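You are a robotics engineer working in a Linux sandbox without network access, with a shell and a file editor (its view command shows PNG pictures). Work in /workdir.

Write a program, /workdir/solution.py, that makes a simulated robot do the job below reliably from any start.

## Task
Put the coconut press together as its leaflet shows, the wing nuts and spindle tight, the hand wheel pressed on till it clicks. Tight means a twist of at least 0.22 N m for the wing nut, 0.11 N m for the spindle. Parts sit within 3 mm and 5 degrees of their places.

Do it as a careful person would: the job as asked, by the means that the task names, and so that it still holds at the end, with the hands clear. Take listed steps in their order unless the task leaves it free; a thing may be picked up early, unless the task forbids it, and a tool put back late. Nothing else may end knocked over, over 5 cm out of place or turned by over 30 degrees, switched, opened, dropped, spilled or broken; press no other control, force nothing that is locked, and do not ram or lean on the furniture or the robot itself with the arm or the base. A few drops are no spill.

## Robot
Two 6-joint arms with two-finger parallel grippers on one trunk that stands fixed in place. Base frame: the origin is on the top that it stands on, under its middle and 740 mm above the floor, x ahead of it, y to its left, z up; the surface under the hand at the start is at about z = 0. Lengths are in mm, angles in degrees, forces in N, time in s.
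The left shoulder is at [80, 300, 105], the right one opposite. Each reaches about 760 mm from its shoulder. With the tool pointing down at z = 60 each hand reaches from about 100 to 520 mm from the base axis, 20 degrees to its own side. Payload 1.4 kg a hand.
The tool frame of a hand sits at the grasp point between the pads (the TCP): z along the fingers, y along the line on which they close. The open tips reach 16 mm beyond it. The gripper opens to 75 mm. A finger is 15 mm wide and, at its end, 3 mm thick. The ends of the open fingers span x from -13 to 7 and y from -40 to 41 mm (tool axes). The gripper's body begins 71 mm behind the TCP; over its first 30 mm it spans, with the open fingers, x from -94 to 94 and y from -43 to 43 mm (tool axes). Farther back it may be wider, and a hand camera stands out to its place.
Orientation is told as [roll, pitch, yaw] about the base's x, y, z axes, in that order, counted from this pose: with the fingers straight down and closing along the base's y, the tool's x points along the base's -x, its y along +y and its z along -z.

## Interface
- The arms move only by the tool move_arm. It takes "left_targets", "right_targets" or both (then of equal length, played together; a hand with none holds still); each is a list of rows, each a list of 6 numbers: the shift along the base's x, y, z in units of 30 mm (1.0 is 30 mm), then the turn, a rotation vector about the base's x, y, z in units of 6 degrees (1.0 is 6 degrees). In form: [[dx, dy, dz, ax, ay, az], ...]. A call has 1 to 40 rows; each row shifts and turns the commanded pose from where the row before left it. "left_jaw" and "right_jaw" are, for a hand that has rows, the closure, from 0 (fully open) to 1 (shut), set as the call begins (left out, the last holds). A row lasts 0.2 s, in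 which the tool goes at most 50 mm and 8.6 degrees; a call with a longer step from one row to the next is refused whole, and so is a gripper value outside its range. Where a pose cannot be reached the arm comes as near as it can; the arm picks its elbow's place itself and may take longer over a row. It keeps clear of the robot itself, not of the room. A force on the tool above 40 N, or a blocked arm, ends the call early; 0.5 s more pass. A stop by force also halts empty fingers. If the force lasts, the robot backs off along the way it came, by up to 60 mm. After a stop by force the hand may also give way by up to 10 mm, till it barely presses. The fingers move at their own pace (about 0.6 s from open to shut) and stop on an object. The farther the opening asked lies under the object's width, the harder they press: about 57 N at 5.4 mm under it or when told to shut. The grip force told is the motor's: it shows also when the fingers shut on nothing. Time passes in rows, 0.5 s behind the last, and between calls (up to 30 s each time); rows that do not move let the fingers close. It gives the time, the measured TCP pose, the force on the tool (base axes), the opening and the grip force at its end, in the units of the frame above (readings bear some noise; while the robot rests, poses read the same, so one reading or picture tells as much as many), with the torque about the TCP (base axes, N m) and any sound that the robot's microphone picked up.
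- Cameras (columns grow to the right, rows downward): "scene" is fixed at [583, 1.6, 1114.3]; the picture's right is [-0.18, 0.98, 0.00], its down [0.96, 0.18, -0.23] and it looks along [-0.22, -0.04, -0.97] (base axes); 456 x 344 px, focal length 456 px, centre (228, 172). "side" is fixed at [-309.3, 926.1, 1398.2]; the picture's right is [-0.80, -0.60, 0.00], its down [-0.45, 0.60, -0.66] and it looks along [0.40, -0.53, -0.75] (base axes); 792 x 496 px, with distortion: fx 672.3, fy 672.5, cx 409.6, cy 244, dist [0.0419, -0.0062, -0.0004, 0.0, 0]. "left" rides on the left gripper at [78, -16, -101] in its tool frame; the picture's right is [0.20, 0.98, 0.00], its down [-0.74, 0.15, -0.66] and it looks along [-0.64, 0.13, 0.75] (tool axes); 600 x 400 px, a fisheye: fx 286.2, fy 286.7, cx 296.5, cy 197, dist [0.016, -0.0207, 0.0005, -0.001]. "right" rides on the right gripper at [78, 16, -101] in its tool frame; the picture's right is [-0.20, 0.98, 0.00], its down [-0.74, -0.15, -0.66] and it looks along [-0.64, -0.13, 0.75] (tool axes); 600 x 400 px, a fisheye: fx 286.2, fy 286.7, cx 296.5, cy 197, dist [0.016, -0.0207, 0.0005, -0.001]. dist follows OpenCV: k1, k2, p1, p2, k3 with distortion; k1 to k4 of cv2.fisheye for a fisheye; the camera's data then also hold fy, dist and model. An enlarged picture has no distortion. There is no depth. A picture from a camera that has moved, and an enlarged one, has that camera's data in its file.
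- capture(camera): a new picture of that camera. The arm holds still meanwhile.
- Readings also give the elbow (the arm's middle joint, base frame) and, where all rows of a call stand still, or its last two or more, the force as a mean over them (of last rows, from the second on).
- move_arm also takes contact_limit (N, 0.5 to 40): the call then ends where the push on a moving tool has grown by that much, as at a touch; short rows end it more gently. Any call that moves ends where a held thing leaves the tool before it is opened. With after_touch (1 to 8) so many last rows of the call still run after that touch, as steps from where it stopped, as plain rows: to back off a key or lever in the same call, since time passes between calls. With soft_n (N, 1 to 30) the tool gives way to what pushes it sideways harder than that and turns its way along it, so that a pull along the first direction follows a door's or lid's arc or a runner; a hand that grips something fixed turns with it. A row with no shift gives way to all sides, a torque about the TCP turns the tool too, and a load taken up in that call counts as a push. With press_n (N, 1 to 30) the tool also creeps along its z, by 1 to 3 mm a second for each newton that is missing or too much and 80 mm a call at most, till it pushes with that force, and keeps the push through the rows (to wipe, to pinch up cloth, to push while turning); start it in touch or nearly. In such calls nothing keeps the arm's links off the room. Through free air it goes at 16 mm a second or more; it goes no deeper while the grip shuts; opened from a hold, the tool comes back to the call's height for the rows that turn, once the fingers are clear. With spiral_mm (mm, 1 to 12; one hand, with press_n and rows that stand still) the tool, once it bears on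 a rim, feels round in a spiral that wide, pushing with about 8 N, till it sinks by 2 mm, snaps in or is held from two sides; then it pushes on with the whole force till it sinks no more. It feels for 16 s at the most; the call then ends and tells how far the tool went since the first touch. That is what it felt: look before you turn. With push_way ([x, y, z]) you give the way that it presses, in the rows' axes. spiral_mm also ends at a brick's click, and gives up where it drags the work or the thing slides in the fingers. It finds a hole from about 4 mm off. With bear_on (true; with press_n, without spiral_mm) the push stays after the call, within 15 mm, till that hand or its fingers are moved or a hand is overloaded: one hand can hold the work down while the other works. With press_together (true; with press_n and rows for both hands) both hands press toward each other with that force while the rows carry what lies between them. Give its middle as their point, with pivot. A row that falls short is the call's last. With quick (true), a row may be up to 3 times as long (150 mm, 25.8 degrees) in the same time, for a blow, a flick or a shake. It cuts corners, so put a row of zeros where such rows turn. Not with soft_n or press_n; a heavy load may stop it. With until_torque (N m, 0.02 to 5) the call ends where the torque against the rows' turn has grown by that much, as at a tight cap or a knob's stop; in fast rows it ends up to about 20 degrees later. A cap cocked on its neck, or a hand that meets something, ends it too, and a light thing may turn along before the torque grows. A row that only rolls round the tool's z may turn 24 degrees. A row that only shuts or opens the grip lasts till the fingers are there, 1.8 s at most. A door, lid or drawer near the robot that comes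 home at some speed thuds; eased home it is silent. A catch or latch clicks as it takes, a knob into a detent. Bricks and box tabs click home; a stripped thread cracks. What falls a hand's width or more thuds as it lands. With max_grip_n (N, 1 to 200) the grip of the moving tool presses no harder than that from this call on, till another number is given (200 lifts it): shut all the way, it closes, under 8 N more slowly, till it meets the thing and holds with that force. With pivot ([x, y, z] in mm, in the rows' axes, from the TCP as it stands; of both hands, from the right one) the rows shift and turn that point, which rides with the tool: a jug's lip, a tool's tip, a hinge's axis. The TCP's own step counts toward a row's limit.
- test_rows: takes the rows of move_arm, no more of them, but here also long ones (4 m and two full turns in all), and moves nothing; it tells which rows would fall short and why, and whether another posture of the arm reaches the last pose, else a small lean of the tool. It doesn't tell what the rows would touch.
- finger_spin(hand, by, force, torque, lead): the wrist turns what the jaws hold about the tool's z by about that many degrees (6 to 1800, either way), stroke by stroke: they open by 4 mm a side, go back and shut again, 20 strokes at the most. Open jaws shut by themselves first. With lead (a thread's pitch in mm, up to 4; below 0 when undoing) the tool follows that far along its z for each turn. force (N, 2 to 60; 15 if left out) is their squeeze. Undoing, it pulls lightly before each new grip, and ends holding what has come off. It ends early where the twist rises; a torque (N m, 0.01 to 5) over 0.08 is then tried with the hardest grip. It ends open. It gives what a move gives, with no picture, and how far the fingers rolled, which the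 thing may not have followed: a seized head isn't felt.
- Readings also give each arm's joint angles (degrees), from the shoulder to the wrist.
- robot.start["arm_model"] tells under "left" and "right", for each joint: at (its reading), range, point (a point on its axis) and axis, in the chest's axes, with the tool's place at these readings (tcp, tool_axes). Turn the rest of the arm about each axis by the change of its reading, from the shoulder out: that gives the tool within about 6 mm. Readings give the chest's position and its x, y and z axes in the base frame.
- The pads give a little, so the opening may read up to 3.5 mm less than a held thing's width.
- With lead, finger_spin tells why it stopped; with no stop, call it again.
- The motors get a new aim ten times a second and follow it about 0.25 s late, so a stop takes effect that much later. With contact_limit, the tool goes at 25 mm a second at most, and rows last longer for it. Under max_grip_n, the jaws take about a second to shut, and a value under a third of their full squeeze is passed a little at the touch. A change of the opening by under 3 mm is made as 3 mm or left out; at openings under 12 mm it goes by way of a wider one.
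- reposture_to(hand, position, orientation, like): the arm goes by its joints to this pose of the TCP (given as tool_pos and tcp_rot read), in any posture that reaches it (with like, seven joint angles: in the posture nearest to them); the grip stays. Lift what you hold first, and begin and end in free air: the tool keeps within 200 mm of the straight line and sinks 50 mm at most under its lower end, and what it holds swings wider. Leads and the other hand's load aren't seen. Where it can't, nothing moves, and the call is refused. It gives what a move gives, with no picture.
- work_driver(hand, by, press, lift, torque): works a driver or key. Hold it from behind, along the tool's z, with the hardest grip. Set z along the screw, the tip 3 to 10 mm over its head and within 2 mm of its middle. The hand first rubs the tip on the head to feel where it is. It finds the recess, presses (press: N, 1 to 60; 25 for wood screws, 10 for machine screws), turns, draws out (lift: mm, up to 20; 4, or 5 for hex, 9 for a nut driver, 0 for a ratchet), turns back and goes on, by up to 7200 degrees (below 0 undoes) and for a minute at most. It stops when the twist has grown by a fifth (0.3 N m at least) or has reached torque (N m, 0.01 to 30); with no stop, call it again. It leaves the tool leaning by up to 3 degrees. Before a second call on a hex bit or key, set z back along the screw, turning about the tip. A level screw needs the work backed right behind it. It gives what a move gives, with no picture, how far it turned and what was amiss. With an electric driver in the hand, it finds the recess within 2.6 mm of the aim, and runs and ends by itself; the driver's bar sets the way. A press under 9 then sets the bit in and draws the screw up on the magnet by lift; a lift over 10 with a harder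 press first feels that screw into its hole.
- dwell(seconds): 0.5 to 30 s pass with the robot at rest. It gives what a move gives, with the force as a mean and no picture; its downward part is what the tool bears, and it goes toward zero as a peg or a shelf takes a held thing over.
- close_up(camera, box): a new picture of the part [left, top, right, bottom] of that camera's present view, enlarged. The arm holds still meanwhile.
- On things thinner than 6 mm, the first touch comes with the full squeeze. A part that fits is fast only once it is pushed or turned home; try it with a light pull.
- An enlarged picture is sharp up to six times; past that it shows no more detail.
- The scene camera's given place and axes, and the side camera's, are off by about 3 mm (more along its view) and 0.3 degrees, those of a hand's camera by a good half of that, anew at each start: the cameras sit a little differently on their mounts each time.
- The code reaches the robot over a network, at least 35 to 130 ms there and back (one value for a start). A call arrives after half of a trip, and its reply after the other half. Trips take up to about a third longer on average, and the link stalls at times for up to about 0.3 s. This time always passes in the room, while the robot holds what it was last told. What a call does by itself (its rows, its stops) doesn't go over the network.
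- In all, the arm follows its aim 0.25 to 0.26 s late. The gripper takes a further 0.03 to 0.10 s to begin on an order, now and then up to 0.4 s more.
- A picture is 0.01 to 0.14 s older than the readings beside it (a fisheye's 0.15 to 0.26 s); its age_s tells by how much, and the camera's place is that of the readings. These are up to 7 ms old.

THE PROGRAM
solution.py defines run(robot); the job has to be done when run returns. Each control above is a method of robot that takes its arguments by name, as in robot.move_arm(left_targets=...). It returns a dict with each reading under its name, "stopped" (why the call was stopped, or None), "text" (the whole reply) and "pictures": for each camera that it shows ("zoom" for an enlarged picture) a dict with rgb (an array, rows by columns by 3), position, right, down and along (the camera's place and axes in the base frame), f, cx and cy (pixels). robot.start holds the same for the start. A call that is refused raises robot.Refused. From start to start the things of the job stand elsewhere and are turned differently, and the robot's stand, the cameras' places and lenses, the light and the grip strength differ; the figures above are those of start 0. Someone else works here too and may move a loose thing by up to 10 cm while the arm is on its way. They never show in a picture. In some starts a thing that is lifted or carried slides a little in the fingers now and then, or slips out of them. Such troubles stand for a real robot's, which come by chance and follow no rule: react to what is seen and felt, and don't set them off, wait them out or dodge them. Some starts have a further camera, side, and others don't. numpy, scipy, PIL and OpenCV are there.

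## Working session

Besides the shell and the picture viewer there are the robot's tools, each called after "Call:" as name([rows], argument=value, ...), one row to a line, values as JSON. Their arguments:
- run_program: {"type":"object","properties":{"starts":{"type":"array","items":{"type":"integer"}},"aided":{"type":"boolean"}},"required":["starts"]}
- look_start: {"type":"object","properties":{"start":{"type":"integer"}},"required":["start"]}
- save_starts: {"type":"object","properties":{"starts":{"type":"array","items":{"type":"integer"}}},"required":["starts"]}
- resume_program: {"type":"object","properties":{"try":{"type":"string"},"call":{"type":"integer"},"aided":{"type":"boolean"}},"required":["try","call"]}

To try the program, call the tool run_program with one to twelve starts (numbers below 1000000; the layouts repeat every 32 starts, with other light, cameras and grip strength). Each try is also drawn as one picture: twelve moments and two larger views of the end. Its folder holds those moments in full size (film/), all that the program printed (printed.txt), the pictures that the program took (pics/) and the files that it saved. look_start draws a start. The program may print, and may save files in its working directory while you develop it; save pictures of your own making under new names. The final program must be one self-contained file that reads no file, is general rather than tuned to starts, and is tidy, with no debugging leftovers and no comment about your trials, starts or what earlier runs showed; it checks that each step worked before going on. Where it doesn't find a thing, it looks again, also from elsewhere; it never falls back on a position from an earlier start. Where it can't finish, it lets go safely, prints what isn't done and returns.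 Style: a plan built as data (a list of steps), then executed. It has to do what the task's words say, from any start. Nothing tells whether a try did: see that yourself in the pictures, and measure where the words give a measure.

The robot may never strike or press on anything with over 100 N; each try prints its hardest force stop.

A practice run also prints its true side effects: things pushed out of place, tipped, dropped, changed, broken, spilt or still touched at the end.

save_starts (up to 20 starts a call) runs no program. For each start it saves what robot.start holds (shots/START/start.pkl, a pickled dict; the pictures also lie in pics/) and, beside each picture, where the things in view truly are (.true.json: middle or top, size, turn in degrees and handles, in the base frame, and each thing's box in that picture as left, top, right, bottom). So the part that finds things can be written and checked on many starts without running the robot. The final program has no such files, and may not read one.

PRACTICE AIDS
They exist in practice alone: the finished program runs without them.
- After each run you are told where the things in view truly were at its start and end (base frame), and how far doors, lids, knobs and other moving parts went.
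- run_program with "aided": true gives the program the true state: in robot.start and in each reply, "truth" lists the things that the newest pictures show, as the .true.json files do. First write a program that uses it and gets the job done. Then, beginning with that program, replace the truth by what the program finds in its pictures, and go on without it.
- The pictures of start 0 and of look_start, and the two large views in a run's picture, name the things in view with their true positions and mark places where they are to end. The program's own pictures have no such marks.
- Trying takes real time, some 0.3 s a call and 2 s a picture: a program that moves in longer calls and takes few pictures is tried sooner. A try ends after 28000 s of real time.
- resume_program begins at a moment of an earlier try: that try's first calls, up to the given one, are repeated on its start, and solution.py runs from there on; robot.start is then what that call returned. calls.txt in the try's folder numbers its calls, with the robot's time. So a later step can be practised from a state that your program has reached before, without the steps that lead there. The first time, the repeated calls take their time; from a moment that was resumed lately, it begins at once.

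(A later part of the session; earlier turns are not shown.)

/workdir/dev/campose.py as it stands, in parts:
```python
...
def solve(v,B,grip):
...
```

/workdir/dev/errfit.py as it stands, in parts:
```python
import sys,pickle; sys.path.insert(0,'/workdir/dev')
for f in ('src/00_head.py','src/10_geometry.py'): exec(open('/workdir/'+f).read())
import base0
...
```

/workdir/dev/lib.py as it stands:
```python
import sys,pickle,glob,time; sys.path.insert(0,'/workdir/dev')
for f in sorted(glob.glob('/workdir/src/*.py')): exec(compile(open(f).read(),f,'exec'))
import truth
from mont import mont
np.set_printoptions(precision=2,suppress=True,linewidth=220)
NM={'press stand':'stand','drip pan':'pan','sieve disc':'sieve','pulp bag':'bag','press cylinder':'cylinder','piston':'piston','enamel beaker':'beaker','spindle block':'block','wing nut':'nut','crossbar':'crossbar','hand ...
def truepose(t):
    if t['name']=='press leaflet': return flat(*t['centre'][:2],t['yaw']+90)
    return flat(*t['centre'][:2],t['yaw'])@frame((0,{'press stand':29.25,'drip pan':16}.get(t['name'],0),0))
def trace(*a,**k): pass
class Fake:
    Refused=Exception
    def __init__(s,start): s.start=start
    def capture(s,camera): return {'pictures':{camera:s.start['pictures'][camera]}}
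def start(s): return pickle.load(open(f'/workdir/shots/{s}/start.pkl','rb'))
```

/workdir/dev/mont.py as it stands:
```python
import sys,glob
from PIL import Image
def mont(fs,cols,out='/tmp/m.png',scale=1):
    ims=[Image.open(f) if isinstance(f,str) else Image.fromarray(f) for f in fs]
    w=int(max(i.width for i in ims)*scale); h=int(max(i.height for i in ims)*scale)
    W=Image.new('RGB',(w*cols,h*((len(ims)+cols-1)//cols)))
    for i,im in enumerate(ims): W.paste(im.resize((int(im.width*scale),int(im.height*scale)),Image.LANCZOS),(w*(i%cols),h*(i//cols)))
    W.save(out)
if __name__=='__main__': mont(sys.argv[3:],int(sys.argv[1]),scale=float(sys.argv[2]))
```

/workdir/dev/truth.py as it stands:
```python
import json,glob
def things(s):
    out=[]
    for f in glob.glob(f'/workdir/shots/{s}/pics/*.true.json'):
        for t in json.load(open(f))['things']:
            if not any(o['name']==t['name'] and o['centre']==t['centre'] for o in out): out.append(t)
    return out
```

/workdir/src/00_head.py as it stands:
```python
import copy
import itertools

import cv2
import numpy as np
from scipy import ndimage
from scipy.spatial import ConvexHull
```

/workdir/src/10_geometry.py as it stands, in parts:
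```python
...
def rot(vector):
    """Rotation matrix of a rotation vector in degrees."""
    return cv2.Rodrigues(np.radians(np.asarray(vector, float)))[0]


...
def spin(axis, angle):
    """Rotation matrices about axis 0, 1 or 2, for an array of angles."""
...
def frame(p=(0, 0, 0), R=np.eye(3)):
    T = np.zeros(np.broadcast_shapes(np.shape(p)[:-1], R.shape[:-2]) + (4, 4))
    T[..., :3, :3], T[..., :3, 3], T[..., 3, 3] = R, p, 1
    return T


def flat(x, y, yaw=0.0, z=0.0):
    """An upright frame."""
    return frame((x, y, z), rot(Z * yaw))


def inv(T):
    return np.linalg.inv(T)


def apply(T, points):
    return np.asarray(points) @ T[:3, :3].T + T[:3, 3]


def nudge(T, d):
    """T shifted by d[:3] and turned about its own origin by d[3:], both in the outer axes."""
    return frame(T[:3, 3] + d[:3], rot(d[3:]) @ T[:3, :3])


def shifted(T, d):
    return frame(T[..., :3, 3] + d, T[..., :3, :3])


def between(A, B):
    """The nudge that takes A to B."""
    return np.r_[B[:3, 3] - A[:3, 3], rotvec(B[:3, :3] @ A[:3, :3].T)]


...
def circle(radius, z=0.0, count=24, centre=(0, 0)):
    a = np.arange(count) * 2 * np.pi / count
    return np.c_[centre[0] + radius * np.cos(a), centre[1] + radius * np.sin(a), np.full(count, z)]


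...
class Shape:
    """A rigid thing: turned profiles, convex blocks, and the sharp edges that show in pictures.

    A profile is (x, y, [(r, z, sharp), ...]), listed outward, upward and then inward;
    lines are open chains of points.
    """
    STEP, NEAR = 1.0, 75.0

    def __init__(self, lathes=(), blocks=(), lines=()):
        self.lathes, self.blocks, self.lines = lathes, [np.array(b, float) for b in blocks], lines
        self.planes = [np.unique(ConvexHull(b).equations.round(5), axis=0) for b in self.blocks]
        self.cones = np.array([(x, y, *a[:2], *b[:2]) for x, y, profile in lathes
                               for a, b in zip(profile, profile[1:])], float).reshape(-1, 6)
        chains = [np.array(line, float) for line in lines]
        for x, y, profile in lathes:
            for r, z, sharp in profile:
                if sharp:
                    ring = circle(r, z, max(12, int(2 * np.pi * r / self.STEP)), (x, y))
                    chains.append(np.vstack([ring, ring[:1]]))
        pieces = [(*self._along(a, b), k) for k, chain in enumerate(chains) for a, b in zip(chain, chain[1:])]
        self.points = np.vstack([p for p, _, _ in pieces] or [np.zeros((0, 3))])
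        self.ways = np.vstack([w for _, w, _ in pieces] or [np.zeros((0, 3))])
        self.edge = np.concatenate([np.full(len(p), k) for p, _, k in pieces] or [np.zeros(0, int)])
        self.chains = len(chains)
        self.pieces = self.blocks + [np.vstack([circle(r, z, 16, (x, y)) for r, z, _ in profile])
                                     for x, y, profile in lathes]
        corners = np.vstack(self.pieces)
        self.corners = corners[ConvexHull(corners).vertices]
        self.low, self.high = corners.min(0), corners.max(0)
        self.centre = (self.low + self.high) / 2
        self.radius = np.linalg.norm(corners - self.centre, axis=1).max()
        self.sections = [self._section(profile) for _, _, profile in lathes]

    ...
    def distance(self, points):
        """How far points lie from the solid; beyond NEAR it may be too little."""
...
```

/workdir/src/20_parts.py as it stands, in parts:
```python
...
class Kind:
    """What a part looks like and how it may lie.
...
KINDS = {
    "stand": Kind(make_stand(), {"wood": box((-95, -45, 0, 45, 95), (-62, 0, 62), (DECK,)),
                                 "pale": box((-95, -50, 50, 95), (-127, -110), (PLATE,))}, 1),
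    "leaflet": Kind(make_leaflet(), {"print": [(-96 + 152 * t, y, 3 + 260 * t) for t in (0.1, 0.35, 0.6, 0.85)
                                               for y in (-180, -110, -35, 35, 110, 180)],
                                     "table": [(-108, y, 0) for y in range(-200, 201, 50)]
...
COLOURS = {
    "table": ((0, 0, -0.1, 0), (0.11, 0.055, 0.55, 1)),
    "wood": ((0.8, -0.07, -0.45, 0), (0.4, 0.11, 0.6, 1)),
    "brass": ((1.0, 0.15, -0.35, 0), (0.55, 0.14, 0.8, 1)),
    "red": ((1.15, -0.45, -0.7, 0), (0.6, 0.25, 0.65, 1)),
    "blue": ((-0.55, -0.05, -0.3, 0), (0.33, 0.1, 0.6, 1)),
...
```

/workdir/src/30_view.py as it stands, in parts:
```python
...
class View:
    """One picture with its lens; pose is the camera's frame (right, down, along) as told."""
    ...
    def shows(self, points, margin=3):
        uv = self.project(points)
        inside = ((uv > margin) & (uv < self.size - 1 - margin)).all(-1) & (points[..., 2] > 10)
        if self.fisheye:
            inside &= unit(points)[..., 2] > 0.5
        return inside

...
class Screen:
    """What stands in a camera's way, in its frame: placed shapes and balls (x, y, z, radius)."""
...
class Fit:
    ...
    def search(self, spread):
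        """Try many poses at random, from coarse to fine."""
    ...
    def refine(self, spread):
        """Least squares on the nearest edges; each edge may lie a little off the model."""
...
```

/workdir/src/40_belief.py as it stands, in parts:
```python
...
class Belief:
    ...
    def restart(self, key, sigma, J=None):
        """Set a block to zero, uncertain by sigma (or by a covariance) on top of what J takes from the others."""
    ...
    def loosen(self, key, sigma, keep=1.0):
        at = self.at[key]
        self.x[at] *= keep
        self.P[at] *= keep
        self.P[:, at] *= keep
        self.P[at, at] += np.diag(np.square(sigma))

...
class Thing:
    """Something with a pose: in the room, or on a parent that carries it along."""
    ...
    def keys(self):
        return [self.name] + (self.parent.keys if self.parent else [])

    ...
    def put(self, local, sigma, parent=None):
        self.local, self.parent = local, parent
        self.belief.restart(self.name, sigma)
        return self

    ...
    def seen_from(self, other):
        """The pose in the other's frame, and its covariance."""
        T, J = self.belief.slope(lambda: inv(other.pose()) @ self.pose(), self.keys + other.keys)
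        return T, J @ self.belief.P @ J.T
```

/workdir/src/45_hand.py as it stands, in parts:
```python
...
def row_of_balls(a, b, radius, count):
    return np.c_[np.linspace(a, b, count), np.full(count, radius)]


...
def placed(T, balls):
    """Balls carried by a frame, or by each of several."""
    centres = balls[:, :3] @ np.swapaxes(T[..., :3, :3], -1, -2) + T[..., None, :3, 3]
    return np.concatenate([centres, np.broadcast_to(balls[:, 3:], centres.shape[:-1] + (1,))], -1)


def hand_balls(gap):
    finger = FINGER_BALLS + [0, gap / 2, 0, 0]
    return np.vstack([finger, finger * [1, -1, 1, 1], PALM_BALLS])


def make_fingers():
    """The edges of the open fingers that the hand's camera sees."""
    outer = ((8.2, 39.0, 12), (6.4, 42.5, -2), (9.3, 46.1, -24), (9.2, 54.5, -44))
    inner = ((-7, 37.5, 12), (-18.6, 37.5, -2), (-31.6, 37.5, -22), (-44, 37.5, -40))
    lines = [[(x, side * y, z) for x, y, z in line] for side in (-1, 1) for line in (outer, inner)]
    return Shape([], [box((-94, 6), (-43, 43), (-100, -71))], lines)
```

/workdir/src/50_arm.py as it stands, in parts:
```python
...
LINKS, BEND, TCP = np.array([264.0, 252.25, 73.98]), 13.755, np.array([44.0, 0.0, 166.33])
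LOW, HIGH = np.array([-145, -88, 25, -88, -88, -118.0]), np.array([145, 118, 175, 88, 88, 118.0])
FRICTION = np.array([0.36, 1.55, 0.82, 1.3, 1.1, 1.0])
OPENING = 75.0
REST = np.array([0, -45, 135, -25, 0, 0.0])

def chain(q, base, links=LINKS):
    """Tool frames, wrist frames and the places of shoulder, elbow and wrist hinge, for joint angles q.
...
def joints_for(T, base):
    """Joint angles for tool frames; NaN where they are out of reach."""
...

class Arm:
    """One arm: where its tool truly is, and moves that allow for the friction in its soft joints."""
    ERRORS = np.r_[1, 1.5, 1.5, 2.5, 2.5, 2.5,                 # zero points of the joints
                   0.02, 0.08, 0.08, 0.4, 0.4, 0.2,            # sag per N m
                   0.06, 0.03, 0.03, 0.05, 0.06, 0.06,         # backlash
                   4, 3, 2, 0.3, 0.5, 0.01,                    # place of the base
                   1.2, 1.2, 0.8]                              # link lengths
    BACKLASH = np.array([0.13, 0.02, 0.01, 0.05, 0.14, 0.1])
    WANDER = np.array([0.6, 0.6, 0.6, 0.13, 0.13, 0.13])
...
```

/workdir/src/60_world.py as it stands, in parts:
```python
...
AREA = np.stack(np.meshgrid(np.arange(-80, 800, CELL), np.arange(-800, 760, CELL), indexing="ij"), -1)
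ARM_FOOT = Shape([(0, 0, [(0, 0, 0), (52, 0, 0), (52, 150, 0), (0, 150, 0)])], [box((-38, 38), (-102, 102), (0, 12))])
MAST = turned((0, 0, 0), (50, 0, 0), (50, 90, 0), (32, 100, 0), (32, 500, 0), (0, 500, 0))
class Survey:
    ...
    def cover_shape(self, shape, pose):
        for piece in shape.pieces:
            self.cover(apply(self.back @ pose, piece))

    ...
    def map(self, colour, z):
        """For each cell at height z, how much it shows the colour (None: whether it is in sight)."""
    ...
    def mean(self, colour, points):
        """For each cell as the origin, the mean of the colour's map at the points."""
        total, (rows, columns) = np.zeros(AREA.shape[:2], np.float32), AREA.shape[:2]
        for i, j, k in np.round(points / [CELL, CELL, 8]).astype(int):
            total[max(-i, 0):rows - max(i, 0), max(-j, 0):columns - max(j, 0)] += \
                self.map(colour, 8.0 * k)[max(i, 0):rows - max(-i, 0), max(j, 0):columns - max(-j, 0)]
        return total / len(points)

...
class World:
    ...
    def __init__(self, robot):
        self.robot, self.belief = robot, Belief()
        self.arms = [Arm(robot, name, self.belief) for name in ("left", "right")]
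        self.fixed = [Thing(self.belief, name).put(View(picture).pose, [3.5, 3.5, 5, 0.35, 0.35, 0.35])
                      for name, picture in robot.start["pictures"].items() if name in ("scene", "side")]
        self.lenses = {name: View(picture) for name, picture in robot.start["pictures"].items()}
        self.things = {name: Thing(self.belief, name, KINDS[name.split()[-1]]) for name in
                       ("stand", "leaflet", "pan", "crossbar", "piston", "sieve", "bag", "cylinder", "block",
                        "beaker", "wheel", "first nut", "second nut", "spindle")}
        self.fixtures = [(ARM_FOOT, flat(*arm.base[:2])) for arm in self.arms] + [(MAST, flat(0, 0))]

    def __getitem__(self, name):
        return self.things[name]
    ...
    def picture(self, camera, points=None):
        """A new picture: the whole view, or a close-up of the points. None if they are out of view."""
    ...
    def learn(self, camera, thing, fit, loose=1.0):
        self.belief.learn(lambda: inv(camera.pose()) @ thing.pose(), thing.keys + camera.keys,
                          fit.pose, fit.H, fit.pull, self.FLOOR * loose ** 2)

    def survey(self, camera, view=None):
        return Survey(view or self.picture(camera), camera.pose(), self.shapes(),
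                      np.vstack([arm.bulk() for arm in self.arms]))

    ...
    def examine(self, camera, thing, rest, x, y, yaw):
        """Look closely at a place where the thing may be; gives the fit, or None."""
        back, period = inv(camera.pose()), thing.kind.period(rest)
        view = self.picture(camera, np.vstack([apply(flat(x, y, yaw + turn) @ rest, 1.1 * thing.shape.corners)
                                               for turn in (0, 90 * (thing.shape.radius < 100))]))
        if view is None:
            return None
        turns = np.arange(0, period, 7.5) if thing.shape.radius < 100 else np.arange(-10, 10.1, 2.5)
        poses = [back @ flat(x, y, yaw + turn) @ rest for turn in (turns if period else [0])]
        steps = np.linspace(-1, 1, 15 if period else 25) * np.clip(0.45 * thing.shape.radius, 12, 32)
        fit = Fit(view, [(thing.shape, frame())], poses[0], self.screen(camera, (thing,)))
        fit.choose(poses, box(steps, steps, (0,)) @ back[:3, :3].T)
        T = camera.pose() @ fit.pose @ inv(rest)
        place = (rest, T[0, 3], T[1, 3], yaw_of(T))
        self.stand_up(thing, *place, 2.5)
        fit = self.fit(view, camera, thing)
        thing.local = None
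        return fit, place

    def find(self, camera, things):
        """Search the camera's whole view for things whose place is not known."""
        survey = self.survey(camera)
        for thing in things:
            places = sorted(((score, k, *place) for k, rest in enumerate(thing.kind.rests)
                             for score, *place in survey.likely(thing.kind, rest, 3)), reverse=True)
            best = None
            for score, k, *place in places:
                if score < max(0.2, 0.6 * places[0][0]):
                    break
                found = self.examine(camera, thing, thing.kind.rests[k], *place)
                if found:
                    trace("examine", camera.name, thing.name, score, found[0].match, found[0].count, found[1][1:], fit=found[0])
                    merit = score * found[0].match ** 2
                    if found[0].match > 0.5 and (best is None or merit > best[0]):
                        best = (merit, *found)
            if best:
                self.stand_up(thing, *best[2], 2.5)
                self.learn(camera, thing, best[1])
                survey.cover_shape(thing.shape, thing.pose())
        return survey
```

```bash
cd /workdir; python3 - <<'E'
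s=open('src/50_arm.py').read()
s=s[:s.index("class Arm:")]
s=s.replace("FRICTION = np.array([0.36, 1.55, 0.82, 1.3, 1.1, 1.0])\n","")
s+='''class Trouble(Exception):
    """A step went wrong in a way that another try may mend."""


class Arm:
    """One arm: where its tool truly is, and moves that allow for the friction in its soft joints."""
    ERRORS = np.r_[1, 1.5, 1.5, 2.5, 2.5, 2.5,                 # zero points of the joints
                   0.02, 0.08, 0.08, 0.4, 0.4, 0.2,            # sag per N m
                   0.06, 0.03, 0.03, 0.05, 0.06, 0.06,         # backlash
                   4, 3, 2, 0.3, 0.5, 0.01,                    # place of the base
                   1.2, 1.2, 0.8]                              # link lengths
    BACKLASH = np.array([0.13, 0.02, 0.01, 0.05, 0.14, 0.1])
    WANDER = np.array([0.6, 0.6, 0.6, 0.13, 0.13, 0.13])
    LEAD = np.array([[-0.35, -1.5, -0.9, -1.1, -1.05, -0.7], [0.33, 1.1, 0.8, 0.95, 1.05, 0.6]])
    JERK = np.array([0.07, 0.2, 0.25, 0.15, 0.13, 0.13])       # scatter of a small step

    def __init__(self, robot, name, belief):
        self.robot, self.name, self.belief = robot, name, belief
        axes = robot.start["arm_model"][name]["point"]
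        self.base = np.array(robot.start["chest position"]) + [axes[0][0], axes[0][1], axes[1][2]]
        self.keys = [name + " joints", name + " wander"]
        belief.restart(self.keys[0], self.ERRORS)
        belief.restart(self.keys[1], self.WANDER)
        self.slack, self.q, self.held, self.calibrated = np.zeros(6), None, None, False
        self.read(robot.start)
        self.aim, self.lead = self.q.copy(), self.LEAD.copy()
        self.camera = Thing(belief, name).put(inv(self.told) @ View(robot.start["pictures"][name]).pose,
                                              [1.8, 1.8, 1.8, 0.22, 0.22, 0.22], self)
        eye, along = self.camera.local[:3, 3], self.camera.local[:3, 2]
        self.camera_balls = np.vstack([row_of_balls((-15, 0, -120), eye - 15 * along, 8, 7),
                                       [(*(eye - 10 * along), 20)]])

    def read(self, reply):
        get = lambda key: reply[f"{self.name}_{key}"]
        roll, pitch, yaw = get("tcp_rot")
        self.told = frame(get("tool_pos"), spin(2, yaw) @ spin(1, pitch) @ spin(0, roll) @ DOWN)
        self.gap, self.squeeze = get("finger_gap"), get("grip_force")
        self.force = np.array(reply.get(self.name + "_mean force", get("force")))
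        self.torque, self.reply = np.array(get("ft_torque")), reply
        self.passed(joints_for(self.told, self.base))

    def passed(self, q):
        if self.q is not None:
            self.slack = (self.slack + (q - self.q) / 0.2).clip(-1, 1)
            keep = np.exp(-(np.abs(q - self.q) @ [6, 6, 5, 4, 3, 1.5]) / 200)
            self.belief.loosen(self.keys[1], self.WANDER * np.sqrt(1 - keep ** 2), keep)
        self.q = q

    def levers(self, q):
        """Tool frame, and its motion per radian of each joint (6 x 6; mm and radians)."""
        T, wrist, (shoulder, elbow, hinge) = chain(q, self.base)
        axes = np.array([Z, wrist[:3, 1], wrist[:3, 1], wrist[:3, 1], wrist[:3, 0], T[:3, 2]])
        pivots = np.array([self.base, shoulder, elbow, hinge, wrist[:3, 3], wrist[:3, 3]])
        return T, np.vstack([np.cross(axes, T[:3, 3] - pivots).T, axes.T])

    @functools.lru_cache(8)
    def weight_torques(self, *q):
        T, J = self.levers(np.array(q))
        down = np.array([0, 0, -0.00981])
        torques = J.T @ np.r_[down, np.cross(T[:3, :3] @ [-35, 0, -110], down)]
        upper, fore = np.sin(np.radians([q[1], q[1] + q[2] - BEND]))
        return torques + [0, 1.67 * fore + 4.5 * upper, 1.67 * fore, 0, 0, 0]

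    def pose(self, q=None):
        """Where the tool truly is when the motors read q."""
        q, e = self.q if q is None else q, self.belief[self.keys[0]]
        bent = q + e[:6] + e[6:12] * self.weight_torques(*q) - (self.BACKLASH + e[12:18]) * self.slack
        T = chain(bent, np.zeros(3), LINKS + e[24:])[0]
        return nudge(frame(self.base + e[18:21], rot(e[21:24])) @ T, self.belief[self.keys[1]])

    def readings_for(self, T):
        """The motor readings at which the tool truly is at T."""
        q = joints_for(T, self.base)
        for _ in range(4):
            if np.isnan(q).any():
                raise Trouble("out of reach")
            q = joints_for(nudge(chain(q, self.base)[0], between(self.pose(q), T)), self.base)
        if np.isnan(q).any():
            raise Trouble("out of reach")
        return q

    @property
    def bias(self):
        """True joint angles less the readings."""
        return self.belief[self.keys[0]][:6]

    def ease(self, q):
        """How far true joint angles stay from their limits, in degrees (NaN counts as far beyond)."""
        wrist = chain(q, self.base)[1][..., :2, 3] - self.base[:2]
        room = np.minimum(q - self.bias - LOW, HIGH - q + self.bias).min(-1)
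        return np.nan_to_num(np.minimum(room, (np.linalg.norm(wrist, axis=-1) - 90) / 4), nan=-99)

    def balls(self, q, gap):
        """The bulk of the arm for true joint angles q (one set or many); the last two are at the shoulder."""
        tool, wrist, (shoulder, elbow, hinge) = chain(q, self.base)
        links = [np.concatenate([a + (b - a) * t, np.full(a.shape[:-1] + (1,), 46)], -1)
                 for a, b in ((elbow, hinge), (shoulder, elbow)) for t in (1, 0.8, 0.6, 0.4, 0.2)]
        return np.concatenate([placed(tool, np.vstack([hand_balls(gap), self.camera_balls])),
                               placed(wrist, WRIST_BALLS), np.stack(links, -2)], -2)

    def bulk(self):
        """The bulk of the arm as it stands."""
        return self.balls(joints_for(self.pose(), self.base), self.gap)

    def send(self, aims, gap=None, **options):
        """Play the motors' aims, one for each row; false if the robot stopped the move."""
        rows = []
        for aim in aims:
            aim = aim.clip(LOW + 0.3, HIGH - 0.3)
            for count in itertools.count(1):
                poses = chain(np.linspace(self.aim, aim, count + 1), self.base)[0]
                steps = np.array([between(a, b) for a, b in zip(poses, poses[1:])])
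                if (np.linalg.norm(steps.reshape(-1, 2, 3), axis=2) < [48, 8.4]).all():
                    break
            rows += (steps / [30, 30, 30, 6, 6, 6]).tolist()
            self.aim = aim
        if gap is not None:
            options[self.name + "_jaw"] = float(np.clip(1 - gap / OPENING, 0, 1))
        for start in range(0, len(rows), 40):
            self.read(self.robot.move_arm(**{self.name + "_targets": rows[start:start + 40]}, **options))
            if self.reply["stopped"]:
                trace("stopped", self.reply["stopped"])
                self.aim = self.q.copy()
                return False
        return True

    def follow(self, path, pace=36, wait=0, still=1, free=True, **options):
        """Move through the readings in path at pace (mm a row), each aim leading its joint by the friction.

        A move through free air also shows how large that lead has to be.
        """
        path = np.vstack([self.q, path])
        run = np.r_[0, np.cumsum(np.abs(np.diff(path, axis=0) * [7, 7, 6, 5, 5, 5]).max(1))]
        left, marks = 0.0, []
        while left < run[-1] - 0.5 or not marks:
            marks.insert(0, run[-1] - left)
            left += min(pace, 2.5 + 0.9 * left, 6 + 0.8 * (run[-1] - left))
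        aims, last, turned_at, way = [], self.q, self.q, np.zeros(6)
        offset = (self.aim - self.q).clip(*1.25 * self.lead)
        for point in np.array([np.interp(marks, run, path[:, j]) for j in range(6)]).T:
            moving = np.abs(point - last) > 0.04
            now = np.where(moving, np.sign(point - last), way)
            turned_at, last, way = np.where(now != way, last, turned_at), np.where(moving, point, last), now
            offset = np.where(moving, np.where(way > 0, self.lead[1], self.lead[0]), offset)
            aims.append(last + offset)
        self.passed(turned_at)
        done = self.send([self.aim] * wait + aims + aims[-1:] * still, **options)
        if done and free:
            for j in np.flatnonzero(way):
                side = int(way[j] > 0)
                step = np.clip(self.aim[j] - self.q[j] - self.lead[side, j], -0.8, 0.8)
                self.lead[[side, 1 - side], j] += np.array([0.5, 0.1]) * step
        return done

    def correction(self, goal, point, tolerance):
        """The joint step that best takes the tool to goal, judged at a point of the tool; and how far off it is.

        Each joint that moves adds a jerk of its own, so only those move that do more good than harm.
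        """
        T, J = self.levers(self.q)
        lever, now = T[:3, :3] @ point, self.pose()
        J = np.vstack([np.radians(J[:3] + np.cross(J[3:].T, lever).T), J[3:]]) / tolerance[:, None]
        miss = np.r_[apply(goal, point) - apply(now, point), between(now, goal)[3:]] / tolerance
        choices = []
        for moved in itertools.product((0, 1), repeat=6):
            A = J * moved
            step = np.linalg.solve(A.T @ A + 0.02 * np.eye(6), A.T @ miss)
            jerk = self.JERK * np.where(step * (self.aim - self.q) > 0, 1, 1.4)
            choices.append((((miss - A @ step) ** 2).sum() + ((A * jerk) ** 2).sum() * 0.7, *step))
        return np.array(min(choices)[1:]), np.abs(miss).max()

    def settle(self, goal, point, tolerance, tries=6):
        """Correct the tool's pose in free air until it is within tolerance of goal."""
        for _ in range(tries):
            step, off = self.correction(goal, point, np.array(tolerance))
            if off < 1 or not step.any():
                break
            if not self.follow(self.q + step, pace=10):
                raise Trouble("the arm was stopped")
        trace("settle", _, np.round(np.r_[apply(goal, point) - apply(self.pose(), point), between(self.pose(), goal)[3:]], 2))

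    def line(self, goal, spacing=15):
        """Readings along the straight way from here to goal."""
        start, way = self.pose(), between(self.pose(), goal)
        count = int(max(np.linalg.norm(way[:3]) / spacing, np.linalg.norm(way[3:]) / 10)) + 1
        return [self.readings_for(nudge(start, way * (k + 1) / count)) for k in range(count)]

    def jaws(self, gap, rows=2, **options):
        """Set the fingers, with the arm at ease."""
        return self.send([self.q + (self.aim - self.q).clip(*0.7 * self.lead)] * rows, gap, **options)
'''
s=s.replace("OPENING = 75.0\n","OPENING, DOWN = 75.0, np.diag([-1.0, 1, -1])\n")
open('src/50_arm.py','w').write(s)
s=open('src/00_head.py').read().replace("import itertools","import functools\nimport itertools").replace("from scipy.spatial","from scipy.sparse.csgraph import dijkstra\nfrom scipy.spatial")
open('src/00_head.py','w').write(s)
s=open('src/10_geometry.py').read().replace("1.0, 75.0","1.0, 64.0")
open('src/10_geometry.py','w').write(s)

s=open('src/60_world.py').read()
s=s.replace("turns = np.arange(0, period, 7.5) if thing.shape.radius < 100 else np.arange(-10, 10.1, 2.5)",
"""turns = np.arange(0, period, 7.5)
        if thing.shape.radius > 100:
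            turns = np.add.outer(np.arange(0, period, 90), np.arange(-12, 13, 3)).ravel()""")
s=s.replace("""        self.fixtures = [(ARM_FOOT, flat(*arm.base[:2])) for arm in self.arms] + [(MAST, flat(0, 0))]
""","""        self.fixtures = [(ARM_FOOT, flat(*arm.base[:2])) for arm in self.arms] + [(MAST, flat(0, 0))]
        self.top, self.clutter = np.zeros(AREA.shape[:2], np.uint8), []
""")
s=s.replace("""                survey.cover_shape(thing.shape, thing.pose())
        return survey
""","""                survey.cover_shape(thing.shape, thing.pose())
        self.top |= survey.top
        return survey

    def note_clutter(self, survey):
        \"\"\"Take large wooden or painted things that are not of the job as blocks in the way.\"\"\"
        warm = sum(survey.map(colour, 24.0) for colour in ("wood", "brass", "red")) > 0.4
        labels, count = ndimage.label(ndimage.binary_opening(ndimage.binary_closing(warm, iterations=2), iterations=2))
        for k in range(1, count + 1):
            cells = AREA[labels == k]
            if len(cells) > 700 and self.top[labels == k].mean() > 0.2:
                foot = cells[ConvexHull(cells).vertices]
                self.clutter.append((Shape([], [[(x, y, z) for x, y in foot for z in (0, 80)]]), frame()))

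    def look(self, camera, things, points=None, least=0.45):
        \"\"\"Measure things in one picture, close up on the points; gives those that were seen where expected.\"\"\"
        view, seen = self.picture(camera, points), []
        for thing in things if view else ():
            fit = self.fit(view, camera, thing)
            trace("look", camera.name, thing.name, fit.match, fit.count, between(thing.seen_from(camera)[0], fit.pose), fit=fit)
            if fit.match > least and fit.count > 24:
                self.learn(camera, thing, fit)
                seen.append(thing)
        return seen

    def look_at(self, camera, thing, others=()):
        \"\"\"Measure a thing close up, after the others in the same picture; true if it was seen.\"\"\"
        return thing in self.look(camera, [*others, thing], apply(thing.pose(), thing.shape.corners))

    def in_view(self, camera, count):
        \"\"\"The things that fill most of a camera's view, apart from those in a hand.\"\"\"
        lens, back, sizes = self.lenses[camera.name], inv(camera.pose()), []
        for thing in self.things.values():
            if thing.known and thing.name != "leaflet" and not isinstance(thing.parent, Arm):
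                points = apply(back @ thing.pose(), thing.shape.corners)
                shown = lens.shows(points, 20).mean()
                sizes.append((shown * thing.shape.radius / np.linalg.norm(points.mean(0)), thing.name))
        return [self[name] for size, name in sorted(sizes, reverse=True)[:count] if size > 0.06]

    def orient(self, arm):
        \"\"\"Learn where the hand truly is from all that its camera sees; true if that worked.\"\"\"
        view, things = self.picture(arm.camera), self.in_view(arm.camera, 7)
        if things and not arm.calibrated:
            fit = self.fit(view, arm.camera, things[0], things[1:])
            trace("orient", arm.name, fit.match, fit.count, between(things[0].seen_from(arm.camera)[0], fit.pose), fit=fit)
            if fit.match < 0.45 or fit.count < 100:
                return False
            self.learn(arm.camera, things[0], fit, 10)
        for thing in things[:4 if arm.calibrated else 7]:
            fit = self.fit(view, arm.camera, thing)
            trace("around", arm.name, thing.name, fit.match, fit.count, between(thing.seen_from(arm.camera)[0], fit.pose), fit=fit)
            if fit.match > 0.55 and fit.count > 30:
                self.learn(arm.camera, thing, fit, 2)
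        return bool(things)

    def check_mount(self, arm):
        \"\"\"Learn how the camera sits on the hand from the edges of the open fingers.\"\"\"
        fingers = Thing(self.belief, arm.name + " fingers", Kind(make_fingers(), {})).put(frame(), [0.01] * 6, arm)
        pose, spread = fingers.seen_from(arm.camera)
        fit = Fit(self.picture(arm.camera), [(fingers.shape, frame())], pose, Screen([], np.zeros((0, 4))))
        fit.search(spread)
        fit.refine(spread)
        trace("mount", arm.name, fit.match, fit.count, between(pose, fit.pose), fit=fit)
        if fit.match > 0.5:
            self.learn(arm.camera, fingers, fit, 3)
""")
open('src/60_world.py','w').write(s)
E
cat > src/70_plan.py <<'E'
# ---------------------------------------------------------------- keeping clear, and choosing grips

class Room:
    """What one arm has to keep clear of, but for some things; extra shapes count as well."""

    def __init__(self, world, arm, but=(), extra=()):
        self.arm = arm
        shapes = world.shapes((*but, arm.held)) + world.clutter + list(extra)
        self.shapes = [(shape, inv(pose), apply(pose, shape.centre)) for shape, pose in shapes]
        self.other = np.vstack([other.bulk() for other in world.arms if other is not arm])
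        self.other = self.other[self.other[:, 3] > 9]
        reach = np.vstack([AREA[world.top > 0], [(0, -410)]] + [apply(pose, shape.corners)[:, :2]
                                                                for shape, pose in world.shapes()])
        self.far, self.right = max(reach[:, 0].max(), 600) + 10, reach[:, 1].min() - 80

    def gaps(self, balls):
        points = balls[..., :3].reshape(-1, 3)
        gaps = np.minimum(points[:, 2], np.minimum(self.far - points[:, 0], points[:, 1] - self.right))
        square = (points ** 2).sum(1)
        for shape, back, centre in self.shapes:
            near = np.flatnonzero(square - 2 * points @ centre + centre @ centre < (shape.radius + shape.NEAR) ** 2)
            gaps[near] = np.minimum(gaps[near], shape.distance(apply(back, points[near])))
        near = np.flatnonzero(((points > self.other[:, :3].min(0) - 130)
                               & (points < self.other[:, :3].max(0) + 130)).all(1))
        for *centre, radius in self.other:
            gaps[near] = np.minimum(gaps[near], np.linalg.norm(points[near] - centre, axis=1) - radius - 15)
        return gaps.reshape(balls.shape[:-1]) - balls[..., 3]

    def spare(self, q, gap):
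        """The arm's clearance for close work, in multiples of what each part of it needs."""
        balls = self.arm.balls(q, gap)[..., :-2, :]
        return (self.gaps(balls) / np.interp(balls[..., 3], (2, 8, 20, 46), (1.6, 4, 7, 12))).min(-1)

    def clearance(self, q):
        """The clearance in mm of the arm and its load."""
        arm = self.arm
        balls = arm.balls(q, arm.gap)[..., :-2, :]
        if arm.held:
            skin = apply(inv(arm.pose()) @ arm.held.pose(), arm.held.shape.skin)
            balls = np.concatenate([balls, placed(chain(q, arm.base)[0], np.c_[skin, np.full(len(skin), 3)])], -2)
        return self.gaps(balls).min(-1)

    def passable(self, a, b, ends, margin):
        """Is the straight way between two sets of joint angles free? Near the route's ends less room will do."""
        q = np.linspace(a, b, int(travel(a, b) / 14) + 2)
        need = np.min([np.minimum(margin, clear - 3 + 0.15 * travel(q, end)) for end, clear in ends], axis=0)
        return (self.clearance(q) > need).all()

    def route(self, goal, margin=20):
        """True joint angles that lead from where the arm is to goal."""
        arm, random = self.arm, np.random.default_rng(0)
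        start = joints_for(arm.pose(), arm.base)
        ends = [(q, self.clearance(q)) for q in (start, goal)]
        if self.passable(start, goal, ends, margin):
            return [goal]
        for count, spread in ((60, 0.6), (160, 1.0), (300, 1.8)):
            share = random.uniform(-0.3, 1.3, (count, 1)).clip(0, 1)
            vias = start + share * (goal - start) + spread * random.normal(size=(count, 6)) * [8, 12, 14, 14, 10, 18]
            vias += spread * random.uniform(size=(count, 1)) * [0, -35, 0, 8, 0, 0]
            vias = vias.clip(LOW + arm.bias + 5, HIGH + arm.bias - 5)
            nodes = np.vstack([start, goal, vias[(self.clearance(vias) > margin) & (arm.ease(vias) > 0)]])
            lean = chain(nodes, arm.base)[0][:, 2, :3]
            cost = travel(nodes[:, None], nodes) + 40 + 300 * np.linalg.norm(lean[:, None] - lean, axis=2)
            free = set()
            for _ in range(6 * count):
                length, before = dijkstra(cost, indices=1, return_predecessors=True)
                if np.isinf(length[0]):
                    break
                legs = [(0, before[0])]
                while legs[-1][1] != 1:
                    legs.append((legs[-1][1], before[legs[-1][1]]))
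                for i, j in legs:
                    if (i, j) not in free and not self.passable(nodes[i], nodes[j], ends, margin):
                        cost[i, j] = cost[j, i] = 0
                        break
                    free.add((i, j))
                else:
                    return [nodes[j] for _, j in legs]
        if margin > 8:
            return self.route(goal, margin / 2)
        raise Trouble("no free way for the arm")

    def merits(self, tools, gap, lifts):
        """How good tool poses are to work at, coming straight from above; above zero they will do."""
        q = joints_for(shifted(tools[..., None, :, :], np.outer(lifts, Z)), self.arm.base)
        merit = np.minimum((self.arm.ease(q).min(-1) - 2.5) / 14, 1)
        ease = merit.copy()
        for k in range(len(lifts)):
            left = merit > 0
            if left.any():
                merit[left] = np.minimum(merit[left], (self.spare(q[left][:, k], gap) - 1) / 1.5)
        return np.where(merit > 0, merit + 0.3 * ease, -1)


def travel(a, b):
    """About how far the hand goes between two sets of joint angles, in mm."""
    return np.linalg.norm((a - b) * [7, 6, 5, 3.5, 3, 2], axis=-1)


class Grips:
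    """Ways to take a part: tool frames in the part's frame, with the jaws leaning about their closing line.

    sites: (x, y, direction of closing); floor: the height in the part that the fingertips reach down to.
    """
    PAD = np.array([-1.0, 0, 9])

    def __init__(self, width, sites, floor, force, play=11, tilts=range(-20, 61, 10), about=None):
        self.width, self.force, self.opening = width, force, min(width + 2 * play, OPENING)
        self.frames, self.tilts = [], []
        for (x, y, yaw), tilt in itertools.product(sites, tilts):
            R = rot(Z * (yaw - 90)) @ rot(-Y * tilt) @ DOWN
            z = about or floor + 7 * np.cos(np.radians(tilt)) + 7.5 * abs(np.sin(np.radians(tilt)))
            self.frames.append(frame([x, y, z] - R @ self.PAD, R))
            self.tilts.append(tilt)
        self.frames, self.tilts = np.array(self.frames), np.array(self.tilts)


def turns(step):
    """Frames turned about z, all the way round."""
    return frame(R=spin(2, np.arange(0, 360, step)))


def alike(kind):
    """The turns about its z that leave a part as it is."""
    return turns(360 / kind.fold if kind.fold else 15)


def on_wall(radius, angles):
    return [(radius * np.cos(np.radians(a)), radius * np.sin(np.radians(a)), a + flip)
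            for a in angles for flip in (0, 180)]


MIDDLE = [(0, 0, 90)]
GRIPS = {
    "beaker": Grips(52, MIDDLE, 23, 12, play=9),
    "pan": Grips(3, on_wall(64.5, [a for a in range(0, 360, 15) if abs(a - 270) > 20]), 6, 45, play=7,
                 tilts=range(-20, 31, 10)),
    "sieve": Grips(16, MIDDLE, 7, 30),
    "bag": Grips(23, MIDDLE, 54.5, 20),
    "cylinder": Grips(3, on_wall(46.3, [0]), 73, 45, play=8),
    "piston": Grips(24, MIDDLE, 29.5, 40),
    "crossbar": Grips(32, MIDDLE, 3, 50),
    "nut": Grips(20.8, MIDDLE, 3.5, 40),
    "spindle": Grips(27.4, MIDDLE, None, 50, tilts=[*range(-90, -29, 10), *range(30, 91, 5)], about=57),
    "wheel": Grips(49, [(0, 0, 30)], None, 50, about=19.5),
}
E
python3 - <<'E'
s=open('/workdir/src/10_geometry.py').read()
s=s.replace("        self.sections = [","""        rims = [circle(r, z, int(r / 2) + 4, (x, y)) for x, y, r0, z0, r1, z1 in self.cones
                for r, z in np.linspace((r0, z0), (r1, z1), int(np.hypot(r1 - r0, z1 - z0) / 14) + 2)]
        skin = np.vstack([self.corners, self.points[::6]] + rims)
        self.skin = skin[np.unique(np.round(skin / 7), axis=0, return_index=True)[1]]
        self.sections = [""")
open('/workdir/src/10_geometry.py','w').write(s)
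E
cd dev; python3 - <<'E'
from lib import *
print({k:len(v.shape.skin) for k,v in KINDS.items()}, len(hand_balls(10)))
E
```

```text
{'stand': 586, 'leaflet': 211, 'pan': 402, 'crossbar': 184, 'piston': 233, 'sieve': 187, 'bag': 283, 'cylinder': 410, 'block': 163, 'beaker': 123, 'wheel': 83, 'nut': 34, 'spindle': 82} 142
```

```bash
cd /workdir; wc -l src/*
tail -5 src/70_plan.py; grep -n "def " src/60_world.py
```

```text
   10 src/00_head.py
  199 src/10_geometry.py
  159 src/20_parts.py
  224 src/30_view.py
   89 src/40_belief.py
   44 src/45_hand.py
  230 src/50_arm.py
  263 src/60_world.py
  146 src/70_plan.py
 1364 total
    "crossbar": Grips(32, MIDDLE, 3, 50),
    "nut": Grips(20.8, MIDDLE, 3.5, 40),
    "spindle": Grips(27.4, MIDDLE, None, 50, tilts=[*range(-90, -29, 10), *range(30, 91, 5)], about=57),
    "wheel": Grips(49, [(0, 0, 30)], None, 50, about=19.5),
}
12:    def __init__(self, view, eye, shapes, balls):
35:    def cover(self, points):
42:    def cover_shape(self, shape, pose):
46:    def pixels(self, z):
52:    def map(self, colour, z):
63:    def mean(self, colour, points):
71:    def likely(self, kind, rest, count):
94:    def __init__(self, robot):
106:    def __getitem__(self, name):
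109:    def shapes(self, but=()):
113:    def screen(self, camera, but):
120:    def picture(self, camera, points=None):
138:    def fit(self, view, camera, thing, company=()):
146:    def learn(self, camera, thing, fit, loose=1.0):
150:    def survey(self, camera, view=None):
154:    def stand_up(self, thing, rest, x, y, yaw, sigma):
159:    def examine(self, camera, thing, rest, x, y, yaw):
180:    def find(self, camera, things):
203:    def note_clutter(self, survey):
213:    def look(self, camera, things, points=None, least=0.45):
224:    def look_at(self, camera, thing, others=()):
228:    def in_view(self, camera, count):
238:    def orient(self, arm):
254:    def check_mount(self, arm):
```

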